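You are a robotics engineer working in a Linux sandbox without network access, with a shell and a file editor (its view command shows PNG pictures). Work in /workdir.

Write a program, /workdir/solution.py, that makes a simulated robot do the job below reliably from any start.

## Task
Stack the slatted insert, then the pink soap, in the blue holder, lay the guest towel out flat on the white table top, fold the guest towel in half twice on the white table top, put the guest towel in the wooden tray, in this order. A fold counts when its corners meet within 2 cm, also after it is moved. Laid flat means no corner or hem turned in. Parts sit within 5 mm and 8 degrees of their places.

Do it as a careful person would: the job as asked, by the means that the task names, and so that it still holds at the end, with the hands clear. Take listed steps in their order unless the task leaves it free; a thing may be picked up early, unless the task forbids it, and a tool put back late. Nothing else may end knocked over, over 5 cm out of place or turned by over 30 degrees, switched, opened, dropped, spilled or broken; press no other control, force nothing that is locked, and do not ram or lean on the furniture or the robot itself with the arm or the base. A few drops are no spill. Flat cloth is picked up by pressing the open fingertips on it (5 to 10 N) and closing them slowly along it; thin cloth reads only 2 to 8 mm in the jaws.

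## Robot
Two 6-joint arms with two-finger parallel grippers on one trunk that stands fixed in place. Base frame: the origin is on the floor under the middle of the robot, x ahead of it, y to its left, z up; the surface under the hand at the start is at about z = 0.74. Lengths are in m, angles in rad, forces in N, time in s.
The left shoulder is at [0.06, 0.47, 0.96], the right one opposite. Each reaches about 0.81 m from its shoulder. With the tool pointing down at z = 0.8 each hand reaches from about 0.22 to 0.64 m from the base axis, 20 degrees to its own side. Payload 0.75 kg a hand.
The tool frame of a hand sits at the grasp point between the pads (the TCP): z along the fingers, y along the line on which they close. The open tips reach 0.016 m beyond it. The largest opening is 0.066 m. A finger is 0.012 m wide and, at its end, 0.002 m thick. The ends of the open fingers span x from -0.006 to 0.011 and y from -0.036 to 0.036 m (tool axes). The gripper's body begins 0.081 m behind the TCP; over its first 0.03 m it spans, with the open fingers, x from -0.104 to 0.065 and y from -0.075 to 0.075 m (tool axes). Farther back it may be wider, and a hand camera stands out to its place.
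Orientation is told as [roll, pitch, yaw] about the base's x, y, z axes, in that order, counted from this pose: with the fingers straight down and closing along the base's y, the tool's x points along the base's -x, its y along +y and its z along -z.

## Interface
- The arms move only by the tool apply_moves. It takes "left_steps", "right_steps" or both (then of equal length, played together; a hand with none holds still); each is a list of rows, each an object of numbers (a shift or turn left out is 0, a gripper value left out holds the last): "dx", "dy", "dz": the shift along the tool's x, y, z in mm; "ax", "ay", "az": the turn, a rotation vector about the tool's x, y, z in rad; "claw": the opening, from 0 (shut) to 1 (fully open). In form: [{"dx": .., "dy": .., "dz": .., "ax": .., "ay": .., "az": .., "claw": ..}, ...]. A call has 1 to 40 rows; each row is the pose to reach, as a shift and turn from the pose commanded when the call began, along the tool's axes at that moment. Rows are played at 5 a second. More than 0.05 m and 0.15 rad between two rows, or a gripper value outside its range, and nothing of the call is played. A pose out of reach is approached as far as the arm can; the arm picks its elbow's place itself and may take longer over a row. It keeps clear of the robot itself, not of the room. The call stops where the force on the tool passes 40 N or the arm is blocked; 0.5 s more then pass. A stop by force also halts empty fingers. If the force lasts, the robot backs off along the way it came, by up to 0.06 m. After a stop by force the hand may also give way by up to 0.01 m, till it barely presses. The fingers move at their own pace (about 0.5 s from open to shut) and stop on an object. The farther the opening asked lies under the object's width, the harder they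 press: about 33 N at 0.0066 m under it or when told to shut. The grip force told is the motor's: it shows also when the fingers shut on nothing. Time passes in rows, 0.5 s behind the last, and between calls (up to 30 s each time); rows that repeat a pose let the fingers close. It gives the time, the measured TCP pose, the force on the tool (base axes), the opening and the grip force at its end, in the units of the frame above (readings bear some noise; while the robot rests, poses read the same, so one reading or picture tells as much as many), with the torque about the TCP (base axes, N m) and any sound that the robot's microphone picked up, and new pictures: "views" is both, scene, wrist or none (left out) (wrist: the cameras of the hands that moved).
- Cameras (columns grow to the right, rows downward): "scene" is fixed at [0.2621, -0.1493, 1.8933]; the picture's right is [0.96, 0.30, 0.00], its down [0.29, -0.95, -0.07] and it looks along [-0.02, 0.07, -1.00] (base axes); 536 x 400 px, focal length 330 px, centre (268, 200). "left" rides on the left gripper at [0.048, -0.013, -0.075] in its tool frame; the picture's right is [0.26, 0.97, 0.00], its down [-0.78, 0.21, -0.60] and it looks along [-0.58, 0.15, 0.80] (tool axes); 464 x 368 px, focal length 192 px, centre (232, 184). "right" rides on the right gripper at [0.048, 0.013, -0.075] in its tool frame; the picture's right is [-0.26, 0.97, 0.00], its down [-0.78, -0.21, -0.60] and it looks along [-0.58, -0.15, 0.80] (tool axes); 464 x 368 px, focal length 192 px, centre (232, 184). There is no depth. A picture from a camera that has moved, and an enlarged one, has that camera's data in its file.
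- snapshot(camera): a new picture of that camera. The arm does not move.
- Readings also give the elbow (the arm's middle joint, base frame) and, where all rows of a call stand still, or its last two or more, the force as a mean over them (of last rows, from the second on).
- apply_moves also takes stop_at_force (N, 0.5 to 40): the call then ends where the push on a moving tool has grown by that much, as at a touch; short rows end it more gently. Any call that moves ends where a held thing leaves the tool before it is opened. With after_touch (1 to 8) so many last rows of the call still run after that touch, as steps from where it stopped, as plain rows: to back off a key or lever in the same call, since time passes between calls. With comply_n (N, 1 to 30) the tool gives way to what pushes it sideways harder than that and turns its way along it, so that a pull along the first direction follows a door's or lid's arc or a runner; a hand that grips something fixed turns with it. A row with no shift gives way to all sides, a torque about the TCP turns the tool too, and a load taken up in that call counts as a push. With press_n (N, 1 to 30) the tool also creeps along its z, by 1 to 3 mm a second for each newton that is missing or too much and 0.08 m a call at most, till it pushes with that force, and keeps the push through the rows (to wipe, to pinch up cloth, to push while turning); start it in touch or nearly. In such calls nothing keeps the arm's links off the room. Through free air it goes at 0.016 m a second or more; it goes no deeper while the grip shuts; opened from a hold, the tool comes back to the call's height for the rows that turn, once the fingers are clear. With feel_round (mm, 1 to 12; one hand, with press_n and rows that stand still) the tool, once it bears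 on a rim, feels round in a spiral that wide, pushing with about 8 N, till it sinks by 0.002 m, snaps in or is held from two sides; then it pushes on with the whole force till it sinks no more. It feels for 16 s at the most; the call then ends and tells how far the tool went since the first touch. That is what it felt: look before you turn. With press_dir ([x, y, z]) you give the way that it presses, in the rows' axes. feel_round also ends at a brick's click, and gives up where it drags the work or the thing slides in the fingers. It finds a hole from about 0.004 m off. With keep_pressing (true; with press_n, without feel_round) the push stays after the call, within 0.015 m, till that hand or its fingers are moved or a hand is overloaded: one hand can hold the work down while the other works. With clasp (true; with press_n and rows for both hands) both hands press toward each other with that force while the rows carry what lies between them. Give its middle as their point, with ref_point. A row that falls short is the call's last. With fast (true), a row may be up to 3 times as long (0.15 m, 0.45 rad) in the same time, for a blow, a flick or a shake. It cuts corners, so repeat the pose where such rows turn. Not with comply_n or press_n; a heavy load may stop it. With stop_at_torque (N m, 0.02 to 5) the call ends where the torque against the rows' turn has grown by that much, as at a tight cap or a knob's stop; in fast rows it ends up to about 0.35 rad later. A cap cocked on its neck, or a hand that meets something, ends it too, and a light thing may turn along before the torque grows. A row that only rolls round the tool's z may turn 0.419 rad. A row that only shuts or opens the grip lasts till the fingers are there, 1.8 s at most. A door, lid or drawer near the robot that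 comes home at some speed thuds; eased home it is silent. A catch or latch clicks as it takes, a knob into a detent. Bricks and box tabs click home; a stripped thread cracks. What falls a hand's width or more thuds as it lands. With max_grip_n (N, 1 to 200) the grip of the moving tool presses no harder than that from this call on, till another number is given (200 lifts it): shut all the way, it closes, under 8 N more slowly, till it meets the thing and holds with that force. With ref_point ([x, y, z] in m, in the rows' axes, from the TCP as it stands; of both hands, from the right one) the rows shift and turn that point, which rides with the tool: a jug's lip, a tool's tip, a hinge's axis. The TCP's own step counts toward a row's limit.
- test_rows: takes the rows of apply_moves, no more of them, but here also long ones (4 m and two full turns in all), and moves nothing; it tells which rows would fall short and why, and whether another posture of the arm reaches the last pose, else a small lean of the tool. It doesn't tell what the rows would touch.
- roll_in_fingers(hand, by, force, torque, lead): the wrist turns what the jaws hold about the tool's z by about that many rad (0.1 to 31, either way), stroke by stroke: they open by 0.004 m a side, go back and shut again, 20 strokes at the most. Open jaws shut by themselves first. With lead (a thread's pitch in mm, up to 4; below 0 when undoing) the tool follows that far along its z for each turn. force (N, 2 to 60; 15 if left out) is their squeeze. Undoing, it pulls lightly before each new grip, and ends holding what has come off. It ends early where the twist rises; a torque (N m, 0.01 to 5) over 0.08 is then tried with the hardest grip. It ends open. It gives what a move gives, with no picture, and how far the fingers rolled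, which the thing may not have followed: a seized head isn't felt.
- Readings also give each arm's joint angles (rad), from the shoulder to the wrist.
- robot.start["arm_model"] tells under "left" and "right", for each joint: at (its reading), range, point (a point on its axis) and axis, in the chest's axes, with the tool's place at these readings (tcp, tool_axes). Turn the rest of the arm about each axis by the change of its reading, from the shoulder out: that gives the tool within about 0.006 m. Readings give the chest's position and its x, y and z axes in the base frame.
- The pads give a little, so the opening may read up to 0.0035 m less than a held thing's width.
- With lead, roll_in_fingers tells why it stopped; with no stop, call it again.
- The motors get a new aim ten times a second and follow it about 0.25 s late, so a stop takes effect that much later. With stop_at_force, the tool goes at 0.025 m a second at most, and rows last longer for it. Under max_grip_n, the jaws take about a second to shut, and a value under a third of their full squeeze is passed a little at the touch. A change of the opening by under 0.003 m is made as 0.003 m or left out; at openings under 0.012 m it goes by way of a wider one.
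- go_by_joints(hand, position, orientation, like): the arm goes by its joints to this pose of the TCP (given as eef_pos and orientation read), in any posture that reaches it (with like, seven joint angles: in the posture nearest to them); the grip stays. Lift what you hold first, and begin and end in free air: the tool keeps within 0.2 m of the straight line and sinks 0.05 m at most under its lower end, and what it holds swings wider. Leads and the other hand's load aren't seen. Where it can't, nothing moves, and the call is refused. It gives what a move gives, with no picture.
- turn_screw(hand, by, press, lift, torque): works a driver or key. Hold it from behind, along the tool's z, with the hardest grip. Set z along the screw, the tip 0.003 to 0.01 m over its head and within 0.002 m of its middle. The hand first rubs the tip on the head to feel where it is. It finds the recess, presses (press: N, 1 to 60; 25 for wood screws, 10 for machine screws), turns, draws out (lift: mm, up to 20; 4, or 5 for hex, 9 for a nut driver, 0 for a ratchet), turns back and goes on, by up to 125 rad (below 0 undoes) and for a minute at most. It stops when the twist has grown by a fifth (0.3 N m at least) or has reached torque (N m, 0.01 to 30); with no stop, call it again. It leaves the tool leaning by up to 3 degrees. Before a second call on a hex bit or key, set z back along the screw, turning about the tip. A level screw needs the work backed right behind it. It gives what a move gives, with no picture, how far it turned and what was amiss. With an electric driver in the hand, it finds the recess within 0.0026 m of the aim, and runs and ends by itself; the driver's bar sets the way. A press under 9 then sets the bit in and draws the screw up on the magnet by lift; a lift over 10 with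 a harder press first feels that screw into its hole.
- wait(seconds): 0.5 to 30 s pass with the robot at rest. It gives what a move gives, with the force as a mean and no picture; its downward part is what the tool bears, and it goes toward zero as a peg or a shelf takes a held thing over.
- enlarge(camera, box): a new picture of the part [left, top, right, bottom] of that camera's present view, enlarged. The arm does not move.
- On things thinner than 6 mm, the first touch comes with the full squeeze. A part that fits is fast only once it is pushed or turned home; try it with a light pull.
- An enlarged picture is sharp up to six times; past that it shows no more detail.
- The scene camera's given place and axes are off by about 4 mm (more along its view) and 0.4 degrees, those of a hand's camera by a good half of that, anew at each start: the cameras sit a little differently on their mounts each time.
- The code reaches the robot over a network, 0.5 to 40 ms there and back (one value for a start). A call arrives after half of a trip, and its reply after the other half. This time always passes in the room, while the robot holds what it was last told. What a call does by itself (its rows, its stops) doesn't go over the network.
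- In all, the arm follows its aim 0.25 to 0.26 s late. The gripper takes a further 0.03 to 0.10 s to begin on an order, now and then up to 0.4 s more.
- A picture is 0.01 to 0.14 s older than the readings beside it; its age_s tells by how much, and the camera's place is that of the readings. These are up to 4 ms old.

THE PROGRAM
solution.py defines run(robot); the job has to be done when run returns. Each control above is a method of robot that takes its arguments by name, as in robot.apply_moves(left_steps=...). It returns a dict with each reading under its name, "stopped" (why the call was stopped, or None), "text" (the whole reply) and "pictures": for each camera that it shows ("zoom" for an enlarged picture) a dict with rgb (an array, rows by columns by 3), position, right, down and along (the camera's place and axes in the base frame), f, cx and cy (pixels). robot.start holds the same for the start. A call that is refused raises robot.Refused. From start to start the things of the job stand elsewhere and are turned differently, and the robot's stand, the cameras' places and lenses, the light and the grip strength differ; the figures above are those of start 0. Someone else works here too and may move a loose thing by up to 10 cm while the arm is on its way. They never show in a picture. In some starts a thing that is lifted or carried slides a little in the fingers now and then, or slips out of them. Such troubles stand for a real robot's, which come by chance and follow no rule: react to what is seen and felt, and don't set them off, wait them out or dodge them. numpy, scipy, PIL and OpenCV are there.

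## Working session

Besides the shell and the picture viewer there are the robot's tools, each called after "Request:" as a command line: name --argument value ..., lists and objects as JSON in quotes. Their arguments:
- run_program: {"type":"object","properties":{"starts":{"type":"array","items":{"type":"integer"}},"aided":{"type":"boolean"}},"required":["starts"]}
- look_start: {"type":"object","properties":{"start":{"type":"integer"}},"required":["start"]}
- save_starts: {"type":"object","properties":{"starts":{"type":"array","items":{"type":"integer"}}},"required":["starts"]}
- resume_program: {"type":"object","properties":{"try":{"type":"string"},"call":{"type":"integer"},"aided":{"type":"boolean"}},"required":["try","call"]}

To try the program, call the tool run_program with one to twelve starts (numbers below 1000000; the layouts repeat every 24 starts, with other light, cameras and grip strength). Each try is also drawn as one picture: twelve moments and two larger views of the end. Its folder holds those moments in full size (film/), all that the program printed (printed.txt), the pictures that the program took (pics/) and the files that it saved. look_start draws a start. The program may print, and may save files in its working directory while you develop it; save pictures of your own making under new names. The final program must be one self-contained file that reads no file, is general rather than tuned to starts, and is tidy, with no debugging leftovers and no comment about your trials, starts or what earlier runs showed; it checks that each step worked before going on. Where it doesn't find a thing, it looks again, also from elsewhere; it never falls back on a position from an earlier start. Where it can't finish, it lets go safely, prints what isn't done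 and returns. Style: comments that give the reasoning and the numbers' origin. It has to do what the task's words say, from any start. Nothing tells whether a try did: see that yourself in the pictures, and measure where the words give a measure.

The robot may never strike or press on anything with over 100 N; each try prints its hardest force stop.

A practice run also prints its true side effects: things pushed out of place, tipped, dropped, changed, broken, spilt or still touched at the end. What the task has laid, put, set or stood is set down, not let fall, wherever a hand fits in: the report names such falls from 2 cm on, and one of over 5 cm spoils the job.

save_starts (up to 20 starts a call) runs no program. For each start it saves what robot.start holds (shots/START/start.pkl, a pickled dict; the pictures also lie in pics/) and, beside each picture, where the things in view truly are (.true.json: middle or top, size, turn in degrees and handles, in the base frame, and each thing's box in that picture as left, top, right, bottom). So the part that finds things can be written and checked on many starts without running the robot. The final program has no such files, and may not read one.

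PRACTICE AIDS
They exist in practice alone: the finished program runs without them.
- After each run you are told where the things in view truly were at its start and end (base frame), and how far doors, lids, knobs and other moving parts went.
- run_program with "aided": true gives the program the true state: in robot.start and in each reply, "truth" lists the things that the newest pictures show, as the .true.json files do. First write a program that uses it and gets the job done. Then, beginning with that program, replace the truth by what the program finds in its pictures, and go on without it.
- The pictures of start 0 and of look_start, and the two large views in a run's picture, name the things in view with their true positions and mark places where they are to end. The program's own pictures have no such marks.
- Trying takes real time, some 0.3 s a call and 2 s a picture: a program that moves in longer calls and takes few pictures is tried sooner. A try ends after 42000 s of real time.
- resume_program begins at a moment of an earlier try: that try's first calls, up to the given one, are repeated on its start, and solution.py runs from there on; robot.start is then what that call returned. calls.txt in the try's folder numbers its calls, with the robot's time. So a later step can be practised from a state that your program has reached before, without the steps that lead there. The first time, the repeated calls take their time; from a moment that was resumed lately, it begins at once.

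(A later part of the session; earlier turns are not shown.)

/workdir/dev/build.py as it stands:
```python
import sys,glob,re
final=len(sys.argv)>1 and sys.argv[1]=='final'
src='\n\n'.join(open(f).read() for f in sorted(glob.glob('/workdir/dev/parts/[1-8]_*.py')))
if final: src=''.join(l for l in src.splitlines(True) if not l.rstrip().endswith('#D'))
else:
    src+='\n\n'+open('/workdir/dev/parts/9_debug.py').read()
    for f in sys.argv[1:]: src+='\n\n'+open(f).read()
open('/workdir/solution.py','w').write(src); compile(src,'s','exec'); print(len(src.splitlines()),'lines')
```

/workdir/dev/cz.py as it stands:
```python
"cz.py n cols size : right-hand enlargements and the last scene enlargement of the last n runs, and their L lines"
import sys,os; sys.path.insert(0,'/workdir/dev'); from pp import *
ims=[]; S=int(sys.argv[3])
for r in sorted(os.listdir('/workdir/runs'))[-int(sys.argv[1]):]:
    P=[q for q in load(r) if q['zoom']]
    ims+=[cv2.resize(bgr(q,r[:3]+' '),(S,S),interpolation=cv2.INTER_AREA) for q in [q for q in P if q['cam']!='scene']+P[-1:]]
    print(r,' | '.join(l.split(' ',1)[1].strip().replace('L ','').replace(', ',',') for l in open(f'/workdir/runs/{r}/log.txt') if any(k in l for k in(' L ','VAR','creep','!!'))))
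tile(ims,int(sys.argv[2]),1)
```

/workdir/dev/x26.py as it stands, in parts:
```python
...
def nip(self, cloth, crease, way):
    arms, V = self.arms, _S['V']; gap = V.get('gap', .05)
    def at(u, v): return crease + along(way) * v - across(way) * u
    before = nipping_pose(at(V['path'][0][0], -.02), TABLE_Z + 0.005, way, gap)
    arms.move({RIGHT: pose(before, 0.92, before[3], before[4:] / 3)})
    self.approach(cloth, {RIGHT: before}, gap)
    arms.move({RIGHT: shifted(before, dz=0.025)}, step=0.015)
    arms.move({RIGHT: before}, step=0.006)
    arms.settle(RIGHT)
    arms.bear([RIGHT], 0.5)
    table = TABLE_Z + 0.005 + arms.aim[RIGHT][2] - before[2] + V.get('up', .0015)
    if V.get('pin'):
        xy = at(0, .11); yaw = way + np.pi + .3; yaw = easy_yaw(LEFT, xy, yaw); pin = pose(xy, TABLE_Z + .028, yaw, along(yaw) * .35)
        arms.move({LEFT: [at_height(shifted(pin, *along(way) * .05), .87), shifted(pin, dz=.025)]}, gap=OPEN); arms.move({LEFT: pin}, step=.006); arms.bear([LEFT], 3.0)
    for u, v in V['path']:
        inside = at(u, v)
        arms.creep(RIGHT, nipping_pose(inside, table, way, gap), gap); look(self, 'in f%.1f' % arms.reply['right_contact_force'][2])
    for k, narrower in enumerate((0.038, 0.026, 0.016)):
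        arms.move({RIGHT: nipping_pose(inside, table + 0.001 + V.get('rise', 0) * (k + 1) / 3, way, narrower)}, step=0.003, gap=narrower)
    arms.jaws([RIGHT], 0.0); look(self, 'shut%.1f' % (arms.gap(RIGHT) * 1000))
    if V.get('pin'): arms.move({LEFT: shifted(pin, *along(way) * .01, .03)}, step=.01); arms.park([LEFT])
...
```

View /workdir/m1.png

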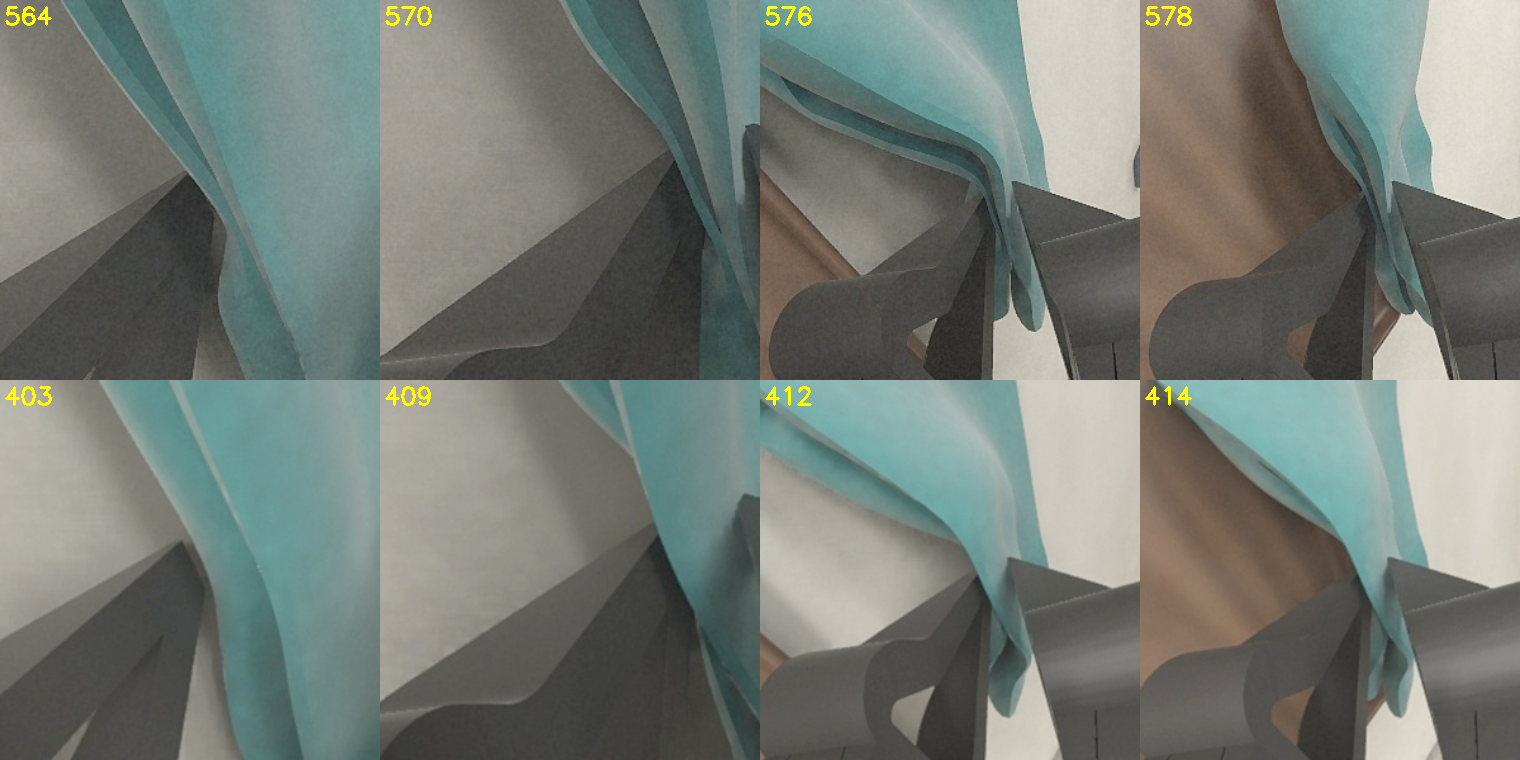

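```bash
cd /workdir; python3 - <<'E'
s=open('dev/x26.py').read()
s=s.replace("    for u, v in V['path']:","    floor = table\n    for u, v, dz in V['path']:\n        table = floor + dz")
s=s[:s.index('VS = ')]+"VS = [dict(path=[(0, .006, 0), (0, .012, .02), (0, .022, .013)], ahead=.02, up=.001), dict(pin=1, path=[(-.14, .016, 0), (-.10, .016, 0), (-.095, .022, .015), (0, .022, .015)], ahead=.02)]\n"
open('dev/x26.py','w').write(s)
E
echo 0 > dev/counter; python3 dev/build.py dev/x26.py
```

```text
1638 lines
```

Request:
resume_program --try "283_start87" --call 502 --aided true

```text
start 87: the program ran to its end; ended at 753 s after 48 calls; force stops 0; side effects: none; picture: runs/303_start87/film.png
truly, at the start (base frame, m): soap holder middle [0.584, 0.303, 0.748], turned 10.0 degrees; slatted insert middle [0.502, 0.54, 0.748], turned -108.0 degrees; guest soap middle [0.566, 0.062, 0.753], turned 141.0 degrees; guest towel middle [0.364, 0.311, 0.761], its own corners [[0.356, 0.411, 0.743], [0.321, 0.282, 0.743], [0.313, 0.253, 0.793], [0.448, 0.41, 0.743]], 26% lying open; white table top top [0.57, 0.03, 0.74], turned -90.0 degrees; towel tray top [0.497, -0.204, 0.746], turned -78.0 degrees; wooden tray middle [0.497, -0.204, 0.751], turned -78.0 degrees
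truly, at the end (base frame, m): soap holder middle [0.614, 0.467, 0.748], turned 32.0 degrees; slatted insert middle [0.615, 0.466, 0.754], turned -148.0 degrees; guest soap middle [0.615, 0.465, 0.776], turned -148.0 degrees; guest towel middle [0.485, -0.136, 0.757], its own corners [[0.602, -0.147, 0.755], [0.413, 0.03, 0.743], [0.419, 0.031, 0.748], [0.6, -0.143, 0.749]], 40% lying open; white table top top [0.57, 0.03, 0.74], turned -90.0 degrees; towel tray top [0.497, -0.204, 0.746], turned -78.0 degrees
```

Request:
resume_program --try "283_start87" --call 502 --aided true

```text
start 87: the program ran to its end; ended at 785 s after 85 calls; force stops 0; side effects: none; picture: runs/304_start87/film.png
truly, at the start (base frame, m): soap holder middle [0.584, 0.303, 0.748], turned 10.0 degrees; slatted insert middle [0.502, 0.54, 0.748], turned -108.0 degrees; guest soap middle [0.566, 0.062, 0.753], turned 141.0 degrees; guest towel middle [0.364, 0.311, 0.761], its own corners [[0.356, 0.411, 0.743], [0.321, 0.282, 0.743], [0.313, 0.253, 0.793], [0.448, 0.41, 0.743]], 26% lying open; white table top top [0.57, 0.03, 0.74], turned -90.0 degrees; towel tray top [0.497, -0.204, 0.746], turned -78.0 degrees; wooden tray middle [0.497, -0.204, 0.751], turned -78.0 degrees
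truly, at the end (base frame, m): soap holder middle [0.614, 0.467, 0.748], turned 32.0 degrees; slatted insert middle [0.615, 0.466, 0.754], turned -148.0 degrees; guest soap middle [0.615, 0.465, 0.776], turned -148.0 degrees; guest towel middle [0.497, -0.143, 0.758], its own corners [[0.567, -0.106, 0.776], [0.441, 0.012, 0.743], [0.45, 0.01, 0.749], [0.57, -0.104, 0.77]], 38% lying open; white table top top [0.57, 0.03, 0.74], turned -90.0 degrees; towel tray top [0.497, -0.204, 0.746], turned -78.0 degrees
```

```bash
cd /workdir; python3 dev/cz.py 2 6 230 | sed 's/creep[^|]*| //g'
```

```text
303_start87 VAR {'path': [(0,0.006,0),(0,0.012,0.02),(0,0.022,0.013)],'ahead': 0.02,'up': 0.001} | 0 -6,3 -13,7 -12,7 a0.08 | in f3.1 -6,3 -13,7 -12,7 a0.08 | in f-2.0 -6,3 -13,7 -12,7 a0.08 | in f1.9 -6,3 -13,7 -13,7 a0.08 | shut5.0 -6,3 -13,7 -12,5 a0.07 | 0.15 -2,-7 135,36 135,36 a-1.15 | 0.07 -4,-6 206,-73 207,-74 a-0.55 | 0.02 -6,5 -140,-220 -145,-223 a1.31 | -0.03 1,-6 233,117 237,118 a-1.28 | end 0,-6 211,135 216,136 a-1.34
304_start87 VAR {'pin': 1,'path': [(-0.14,0.016,0),(-0.1,0.016,0),(-0.095,0.022,0.015),(0,0.022,0.015)],'ahead': 0.02} | 0 -6,3 -13,7 -12,7 a0.08 | in f1.4 -6,3 -15,7 -15,7 a0.08 | in f2.4 -6,4 -14,7 -14,7 a0.10 | in f-2.7 -6,4 -14,7 -14,7 a0.09 | in f1.5 -5,4 -12,9 -12,8 a0.25 | shut4.5 -5,4 -13,9 -13,8 a0.19 | 0.15 -5,4 -28,-88 -28,-87 a0.98 | 0.07 -5,-4 129,-90 127,-90 a-0.21 | 0.02 -5,-5 140,-83 138,-82 a-0.28 | -0.03 -2,7 -115,-121 -115,-118 a1.56 | end -4,-8 135,96 136,93 a-1.38
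```

View /workdir/m1.png

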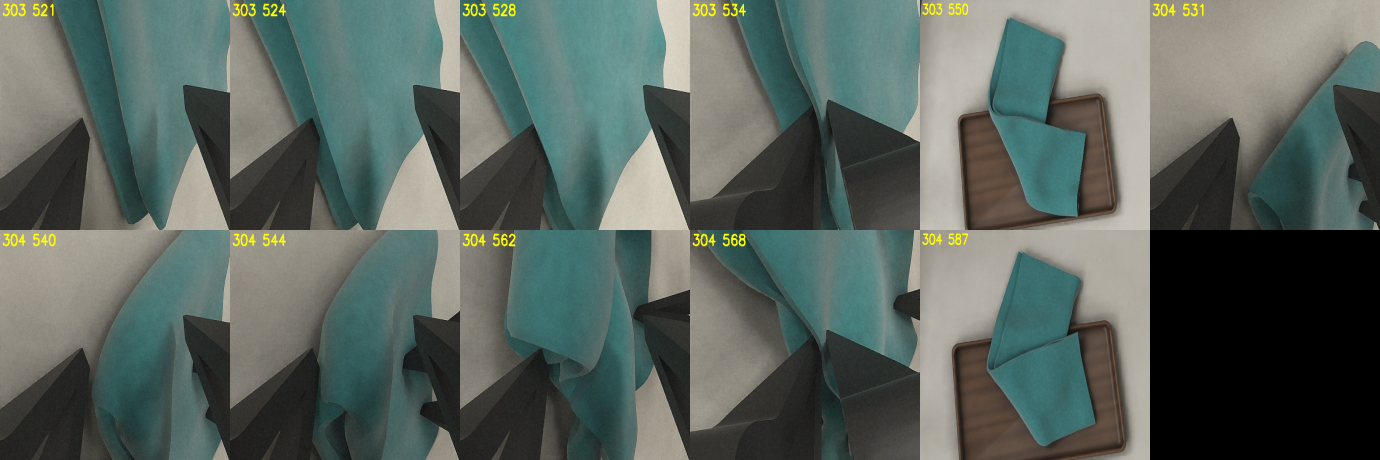

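```bash
cd /workdir; cat dev/parts/1_head.py dev/parts/2_motion.py 2>/dev/null || ls dev/parts
```

```text
"""Stack insert and soap in the holder, spread the towel, fold it twice and put it in the tray.

The scene camera's picture is the map; before every touch a hand camera ties the hand to it.
Each stage is a loop of look, act, look again, so a miss, a slip or a moved thing is met by
going on from what is then seen.

A pose is [x, y, z, yaw, lean x, lean y]: the point between the fingertips, the heading of the
gripper's front (the side opposite its camera) and the way in which the fingers lean.
A spot is [x, y, yaw]: the middle of a thing and the heading of its long side.
"""
from collections import namedtuple
from contextlib import suppress
from copy import copy
from itertools import combinations, dropwhile, product

import cv2
import numpy as np
from scipy.ndimage import map_coordinates
from scipy.optimize import least_squares
from scipy.spatial import cKDTree
from scipy.spatial.transform import Rotation as Rot

TABLE_Z = 0.74


class Setback(Exception):
    """A step did not work; the hands let go and the stage looks again."""


# ------------------------------------------------------------------ plane geometry

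def unit(v):
    v = np.asarray(v, float)
    return v / max(np.linalg.norm(v), 1e-9)


def heading(v):
    return float(np.arctan2(v[1], v[0]))


def along(angle):
    return np.array([np.cos(angle), np.sin(angle)])


def across(angle):
    return along(angle + np.pi / 2)


def wrap(angle, period=2 * np.pi):
    return (angle + period / 2) % period - period / 2


def dist(a, b):
    return float(np.hypot(a[0] - b[0], a[1] - b[1]))


def cross(a, b):
    return a[..., 0] * b[..., 1] - a[..., 1] * b[..., 0]


def off_segment(points, a, b):
    """Distances of points from the segment a-b; the arguments broadcast."""
    share = np.sum((points - a) * (b - a), -1) / np.maximum(np.sum((b - a) ** 2, -1), 1e-12)
    return np.linalg.norm(points - a - np.clip(share, 0, 1)[..., None] * (b - a), axis=-1)


def area(outline):
    return cv2.contourArea(outline.astype(np.float32))


def hull(points):
    return points[cv2.convexHull(points.astype(np.float32), returnPoints=False)[:, 0]]


def resampled(outline, spacing):
    ring = np.vstack([outline, outline[:1]])
    run = np.r_[0, np.cumsum(np.linalg.norm(np.diff(ring, axis=0), axis=1))]
    stops = np.arange(0, run[-1], spacing)
    return np.c_[np.interp(stops, run, ring[:, 0]), np.interp(stops, run, ring[:, 1])]


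def fit_line(points):
    """A point on the line and its direction; points over 1.5 mm off count less."""
    vx, vy, x, y = cv2.fitLine((points * 1000).astype(np.float32), cv2.DIST_HUBER, 1.5, 0.01, 0.001).ravel()
    return np.array([x, y], float) / 1000, np.array([vx, vy], float)


def meet(a, b):
    return a[0] + a[1] * cross(b[0] - a[0], b[1]) / (cross(a[1], b[1]) or 1e-9)


def bounding_box(outline):
    """Spot, length and width of the smallest rectangle round an outline."""
    (x, y), (w, h), degrees = cv2.minAreaRect((outline * 1000).astype(np.float32))
    angle = wrap(np.radians(degrees) + (np.pi / 2 if h > w else 0), np.pi)
    return np.array([x / 1000, y / 1000, angle]), max(w, h) / 1000, min(w, h) / 1000


def quadrangle(outline):
    """Where lines through an outline's four sides meet: near left, near right, far right, far left."""
    spot, length, width = bounding_box(outline)
    d, lines = outline - spot[:2], []
    for k in range(4):
        out = along(spot[2] + k * np.pi / 2)
        span, depth = (width, length) if k % 2 == 0 else (length, width)
        side = outline[(d @ out > depth / 4) & (abs(cross(out, d)) < span / 2 - 0.02)]
        lines.append(fit_line(side) if len(side) > 5 else (spot[:2] + out * depth / 2, across(heading(out))))
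    corners = np.array([meet(lines[k - 1], lines[k]) for k in range(4)])
    right, left = (pair[np.argsort(pair[:, 0])] for pair in np.split(corners[np.argsort(corners[:, 1])], 2))
    return np.array([left[0], right[0], right[1], left[1]])
# ------------------------------------------------------------------ the arms

HANDS = LEFT, RIGHT = 'left', 'right'
SIDE, OTHER = {LEFT: 1.0, RIGHT: -1.0}, {LEFT: RIGHT, RIGHT: LEFT}
SHOULDER = {h: np.array([0.06, 0.47 * SIDE[h], 0.96]) for h in HANDS}
UPPER_ARM, FOREARM, WRIST_TO_TCP, ELBOW_BEND = 0.3059, 0.300, 0.1997, 0.1963  # from the arm model's joint points
STRETCH, SHOULDER_STOP = 0.587, 1.21  # the farthest that the wrist gets from the shoulder; that joint's range
TIP, OPEN = 0.016, 0.066  # how far the fingertips reach beyond the TCP; the full opening
DOWN = np.diag([-1.0, 1.0, -1.0])  # the tool's axes at orientation zero
GRIP = 15.0  # N: holds cloth and parts, and neither kinks the one nor dents the other

# Per joint, as measured from commands against readings: the lag by friction (rad) and the stiffness (N m/rad).
FRICTION = np.array([0.005, 0.011, 0.011, 0.002, 0.006, 0.008])
STIFFNESS = np.array([43.0, 265.0, 227.0, 10.4, 37.0, 10.4])
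# An arm's bias is how far its six joints stand from their readings, and how far the map is shifted
# against it. The first row is its spread at the start, the second its change from place to place.
BIAS_SPREAD = np.array([0.020, 0.015, 0.015, 0.070, 0.020, 0.100, 0.008, 0.008, 0.005])
BIAS_DRIFT = np.array([0.002, 0.002, 0.002, 0.008, 0.005, 0.008, 0.002, 0.002, 0.001])


def pose(xy, z, yaw, lean=(0.0, 0.0)):
    return np.array([xy[0], xy[1], z, yaw, lean[0], lean[1]], float)


def shifted(p, dx=0.0, dy=0.0, dz=0.0):
    return p + [dx, dy, dz, 0, 0, 0]


def at_height(p, z):
    return shifted(p, dz=z - p[2])


def azimuth(hand, xy):
    return heading(np.asarray(xy)[:2] - SHOULDER[hand][:2])


def easy_yaw(hand, xy, yaw, period=2 * np.pi):
    """Of the yaws that come to the same, the one that twists the wrist least."""
    return azimuth(hand, xy) + wrap(yaw - azimuth(hand, xy), period)


def frame(p):
    """A pose as TCP and tool axes."""
    axes = (Rot.from_rotvec([p[5], -p[4], 0]) * Rot.from_euler('z', p[3])).as_matrix() @ DOWN
    return p[:3] - TIP * axes[:, 2], axes


def pose_of(tip, axes):
    lean = unit(axes[:2, 2]) * np.arccos(np.clip(-axes[2, 2], -1, 1))
    upright = Rot.from_rotvec([-lean[1], lean[0], 0]).as_matrix() @ axes @ DOWN
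    return pose(tip, tip[2], heading(upright[:, 0]), lean)


def rolled(p, angle):
    """The pose, turned about the base's y through the fingertips."""
    return pose_of(p, Rot.from_euler('y', angle).as_matrix() @ frame(p)[1])


def step_between(a, b):
    """Shift and turn from one frame to another, in the first one's axes."""
    return (b[0] - a[0]) @ a[1], Rot.from_matrix(a[1].T @ b[1]).as_rotvec()


def inverse(hand, tcp, axes):
    w = tcp - WRIST_TO_TCP * axes[:, 2] - SHOULDER[hand]
    elbow = np.arccos(np.clip((w @ w - UPPER_ARM ** 2 - FOREARM ** 2) / (2 * UPPER_ARM * FOREARM), -1, 1))
    upper = np.arctan2(np.hypot(w[0], w[1]), w[2]) - heading([UPPER_ARM, 0] + FOREARM * along(elbow))
    m = Rot.from_euler('ZY', [heading(w), upper + elbow]).as_matrix().T @ axes
    return np.array([heading(w), upper - ELBOW_BEND, elbow + ELBOW_BEND,
                     heading(m[:, 2]), np.arccos(np.clip(m[2, 2], -1, 1)), np.arctan2(m[2, 1], -m[2, 0])])


def forward(hand, q):
    upper = Rot.from_euler('ZY', [q[0], q[1] + ELBOW_BEND]).as_matrix()
    fore = Rot.from_euler('ZY', [q[0], q[1] + q[2]]).as_matrix()
    axes = fore @ Rot.from_euler('ZYZ', q[3:]).as_matrix()
    return SHOULDER[hand] + UPPER_ARM * upper[:, 2] + FOREARM * fore[:, 2] + WRIST_TO_TCP * axes[:, 2], axes


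def sag(q):
    """What shoulder and elbow need on top of their angles to carry the arm, fitted to readings at rest."""
    upper, fore = np.sin(q[1] + ELBOW_BEND), np.sin(q[1] + q[2])
    return np.array([0, -0.012 * upper - 0.010 * fore, -0.011 * fore, 0, 0, 0])


def yielding(hand, q, force):
    """What the joints need on top of their angles to press down with that force."""
    if not force:
        return np.zeros(6)
    levers = (np.array([forward(hand, q + d)[0][2] for d in np.eye(6) * 1e-4]) - forward(hand, q)[0][2]) / 1e-4
    return -force * levers / STIFFNESS


def stretch(hand, p):
    tcp, axes = frame(p)
    return np.linalg.norm(tcp - WRIST_TO_TCP * axes[:, 2] - SHOULDER[hand])


def reachable(hand, p, spare=0.0):
    return stretch(hand, p) <= STRETCH - spare and inverse(hand, *frame(p))[1] <= SHOULDER_STOP


def within_reach(hand, p):
    """The pose, leaning away from the shoulder by as much more as the arm needs to get there."""
    out = np.r_[0, 0, 0, 0, along(azimuth(hand, p))]
    low, high = 0.0, 0.0 if stretch(hand, p) <= STRETCH else 1.3
    while high - low > 1e-3:
        middle = (low + high) / 2
        low, high = (low, middle) if stretch(hand, p + out * middle) <= STRETCH else (middle, high)
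    return p + out * high


class Arms:
    """Moves the hands through poses of the map, allowing for soft joints and for false readings."""

    def __init__(self, robot):
        self.robot, self.reply = robot, robot.wait(seconds=0.5)
        self.bias = {h: np.zeros(9) for h in HANDS}
        self.doubt = {h: np.diag(BIAS_SPREAD ** 2) for h in HANDS}
        self.aim, self.command, self.lag = {}, {}, {}
        self.holding = set()
        for h in HANDS:
            self.anchor(h)

    def reading(self, hand):
        axes = Rot.from_euler('xyz', self.reply[hand + '_orientation']).as_matrix() @ DOWN
        return np.array(self.reply[hand + '_eef_pos'], float), axes

    def true_frame(self, hand, bias):
        tcp, axes = forward(hand, inverse(hand, *self.reading(hand)) + bias[:6])
        return tcp + bias[6:], axes

    def where(self, hand):
        tcp, axes = self.true_frame(hand, self.bias[hand])
        p = pose_of(tcp + TIP * axes[:, 2], axes)
        return pose(p, p[2], easy_yaw(hand, p, p[3]), p[4:])

    def gap(self, hand):
        return self.reply[hand + '_finger_gap']

    def joints(self, hand, p):
        """What the joints read when the hand is at that pose."""
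        bias = self.bias[hand]
        return inverse(hand, *frame(within_reach(hand, shifted(p, *-bias[6:])))) - bias[:6]

    def anchor(self, hand):
        """Rows count from the commanded pose, which no reading tells; this reckons it from the hand's place."""
        q = inverse(hand, *self.reading(hand))
        self.command[hand], self.aim[hand], self.lag[hand] = forward(hand, q + sag(q)), self.where(hand), np.zeros(6)

    def row(self, hand, goal, gap):
        shift, turn = step_between(self.command[hand], goal)
        row = dict(zip(('dx', 'dy', 'dz', 'ax', 'ay', 'az'), np.r_[shift * 1000, turn].tolist()))
        return row if gap is None else {**row, 'claw': gap / OPEN}

    def play(self, frames, gap=None):
        """Commands a list of frames for each hand, halving steps that are too long for a row. Any stop is a setback."""
        frames, k = {h: [self.command[h]] + f for h, f in frames.items()}, 1
        while k < max(map(len, frames.values())):
            steps = {h: step_between(f[k - 1], f[k]) for h, f in frames.items()}
            if all(np.linalg.norm(shift) < 0.048 and np.linalg.norm(turn) < 0.14 for shift, turn in steps.values()):
                k += 1
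                continue
            for h, f in frames.items():
                f.insert(k, ((f[k - 1][0] + f[k][0]) / 2, f[k - 1][1] @ Rot.from_rotvec(steps[h][1] / 2).as_matrix()))
        for i in range(1, k, 40):
            rows = {h + '_steps': [self.row(h, goal, gap) for goal in f[i:i + 40]] for h, f in frames.items()}
            self.reply = self.robot.apply_moves(max_grip_n=GRIP, **rows)
            stop, short = self.reply['stopped'], any('out of reach' in key for key in self.reply)
            for h, f in frames.items():
                self.command[h] = goal = f[i:i + 40][-1]
                if stop or short:  # either one ends the call for both hands
                    log('  !!', h, stop, [v for k, v in self.reply.items() if 'out of reach' in k], self.aim[h], self.where(h))  #D
                    self.anchor(h)
                    stop = stop or (np.linalg.norm(goal[0] - self.command[h][0]) > 0.025 and 'out of reach')
            if stop:
                raise Setback(f'the move stopped: {stop}')

    def move(self, paths, step=0.03, gap=None, force=0.0):
        """Takes each hand through its poses in step with the other, by so much a row, pressing down with that force."""
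        paths = {h: np.vstack([self.aim[h], p]) for h, p in paths.items()}
        legs = np.diff(list(paths.values()), axis=1)
        turns = abs(legs[..., 3]) + np.linalg.norm(legs[..., 4:], axis=2)
        counts = np.maximum(np.linalg.norm(legs[..., :3], axis=2) / step, turns / 0.1).max(0).astype(int) + 1
        frames = {h: [] for h in paths}
        for h, path in paths.items():
            last = self.joints(h, path[0])
            for p in np.vstack([np.linspace(a, b, n + 1)[1:] for a, b, n in zip(path, path[1:], counts)]):
                q = self.joints(h, p)
                self.lag[h] = np.clip(self.lag[h] + (q - last) * 4, -FRICTION, FRICTION)  # lead each joint on its way
                frames[h].append(forward(h, q + sag(q) + self.lag[h] + yielding(h, q, force)))
                last = q
            self.aim[h] = path[-1]
        self.play(frames, gap)

    def settle(self, hand):
        """Nudges the joints that friction has left short, till the hand is within 1.5 mm."""
        for _ in range(3):
            if np.linalg.norm((self.where(hand) - self.aim[hand])[:3]) <= 0.0015:
                break
            want, command = self.joints(hand, self.aim[hand]), inverse(hand, *self.command[hand])
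            error = want - inverse(hand, *self.reading(hand))
            breakaway = want + sag(want) + np.sign(error) * FRICTION * 0.8
            goal = np.where((breakaway - command - error) * error > 0, breakaway, command + error)
            self.play({hand: [forward(hand, np.where(abs(error) > 0.0015, goal, command))]})

    def creep(self, hand, goal, gap):
        """Goes to a pose by 6 mm at a time, each step making up for the height that friction has cost so far."""
        trim = 0.0
        for p in np.linspace(self.aim[hand], goal, int(dist(self.aim[hand], goal) / 0.006) + 2)[1:]:
            self.move({hand: shifted(p, dz=trim)}, gap=gap)
            trim += p[2] - self.where(hand)[2]
        log('  creep', mm(trim), mm(self.where(hand) - goal))  #D

    def bear(self, hands, force):
        """Sinks till the hands rest on something, then presses with that force. Friction alone can halt
        a hand in mid-air, so the push grows from 2 N till a halt comes with a force to show for it."""
        push = 2.0
        for _ in range(25):
            before = {h: self.where(h)[2] for h in hands}
            self.aim.update({h: at_height(self.aim[h], before[h]) for h in hands})
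            self.move({h: shifted(self.aim[h], dz=-0.001) for h in hands}, force=push)
            if all(before[h] - self.where(h)[2] < 0.0005 for h in hands):
                if push > 4 or all(self.reply[h + '_contact_force'][2] > 2.2 for h in hands):
                    break
                push += 1.5
        log('  bear', push, mm([self.where(h)[2] for h in hands]), [self.reply[h + '_contact_force'][2] for h in hands])  #D
        for _ in range(1 + int(force / 10)):  # cloth gives under a hard press, which takes the press away again
            for h in hands:
                self.aim[h], self.lag[h] = at_height(self.aim[h], self.where(h)[2]), np.zeros(6)
            self.move({h: self.aim[h] for h in hands}, force=force)

    def jaws(self, hands, gap):
        self.reply = self.robot.apply_moves(max_grip_n=GRIP, **{h + '_steps': [{'claw': gap / OPEN}] for h in hands})
        self.holding = self.holding - set(hands) if gap else self.holding | set(hands)

    def park(self, hands=HANDS, place=(0.07, 0.23)):
        """Lifts the hands clear and takes them over the robot's own platform, where they hide nothing. They
        go round the shoulder 0.3 m out, as any nearer the elbow swings out backwards, where a wall may be.
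        The last call names the pose outright: that sets the reckoned command right, and unflips a wrist."""
        goals = {h: pose([place[0], place[1] * SIDE[h]], 0.97, -1.2 * SIDE[h]) for h in hands}
        paths = {}
        for h, p in goals.items():
            if dist(self.aim[h], p) > 0.001:
                half = at_height((self.aim[h] + p) / 2, p[2])
                half = shifted(half, *along(azimuth(h, half)) * max(0.3 - dist(half, SHOULDER[h]), 0))
                paths[h] = [at_height(self.aim[h], max(self.aim[h][2], 0.87)), half, p]
        if paths:
            self.move(paths)
        for h in paths:
            tcp, axes = self.command[h]
            posture = np.insert(self.joints(h, goals[h]) * [-SIDE[h], 1, 1, -SIDE[h], 1, -SIDE[h]], 2, 0)
            before = self.where(h)  #D
            self.reply = self.robot.go_by_joints(hand=h, position=tcp.tolist(), like=posture.tolist(),
                                                 orientation=Rot.from_matrix(axes @ DOWN).as_euler('xyz').tolist())
            if np.linalg.norm((self.where(h) - before)[:3]) > .004: log('  reanchor', h, mm(self.where(h) - before))  #D

    def let_go(self):
        """Sets down whatever is held, where it is, and parks."""
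        for h in HANDS:
            self.aim[h] = self.where(h)
        for h in [h for h in HANDS if h in self.holding or self.gap(h) < 0.03]:
            with suppress(Setback, self.robot.Refused):
                if self.gap(h) > 0.001:
                    self.move({h: at_height(self.aim[h], min(self.aim[h][2], 0.78))}, step=0.015)
                if self.gap(h) > 0.03:
                    self.bear([h], 0.0)
            self.jaws([h], min(self.gap(h) + 0.03, OPEN))
        with suppress(Setback, self.robot.Refused):
            self.park()
```

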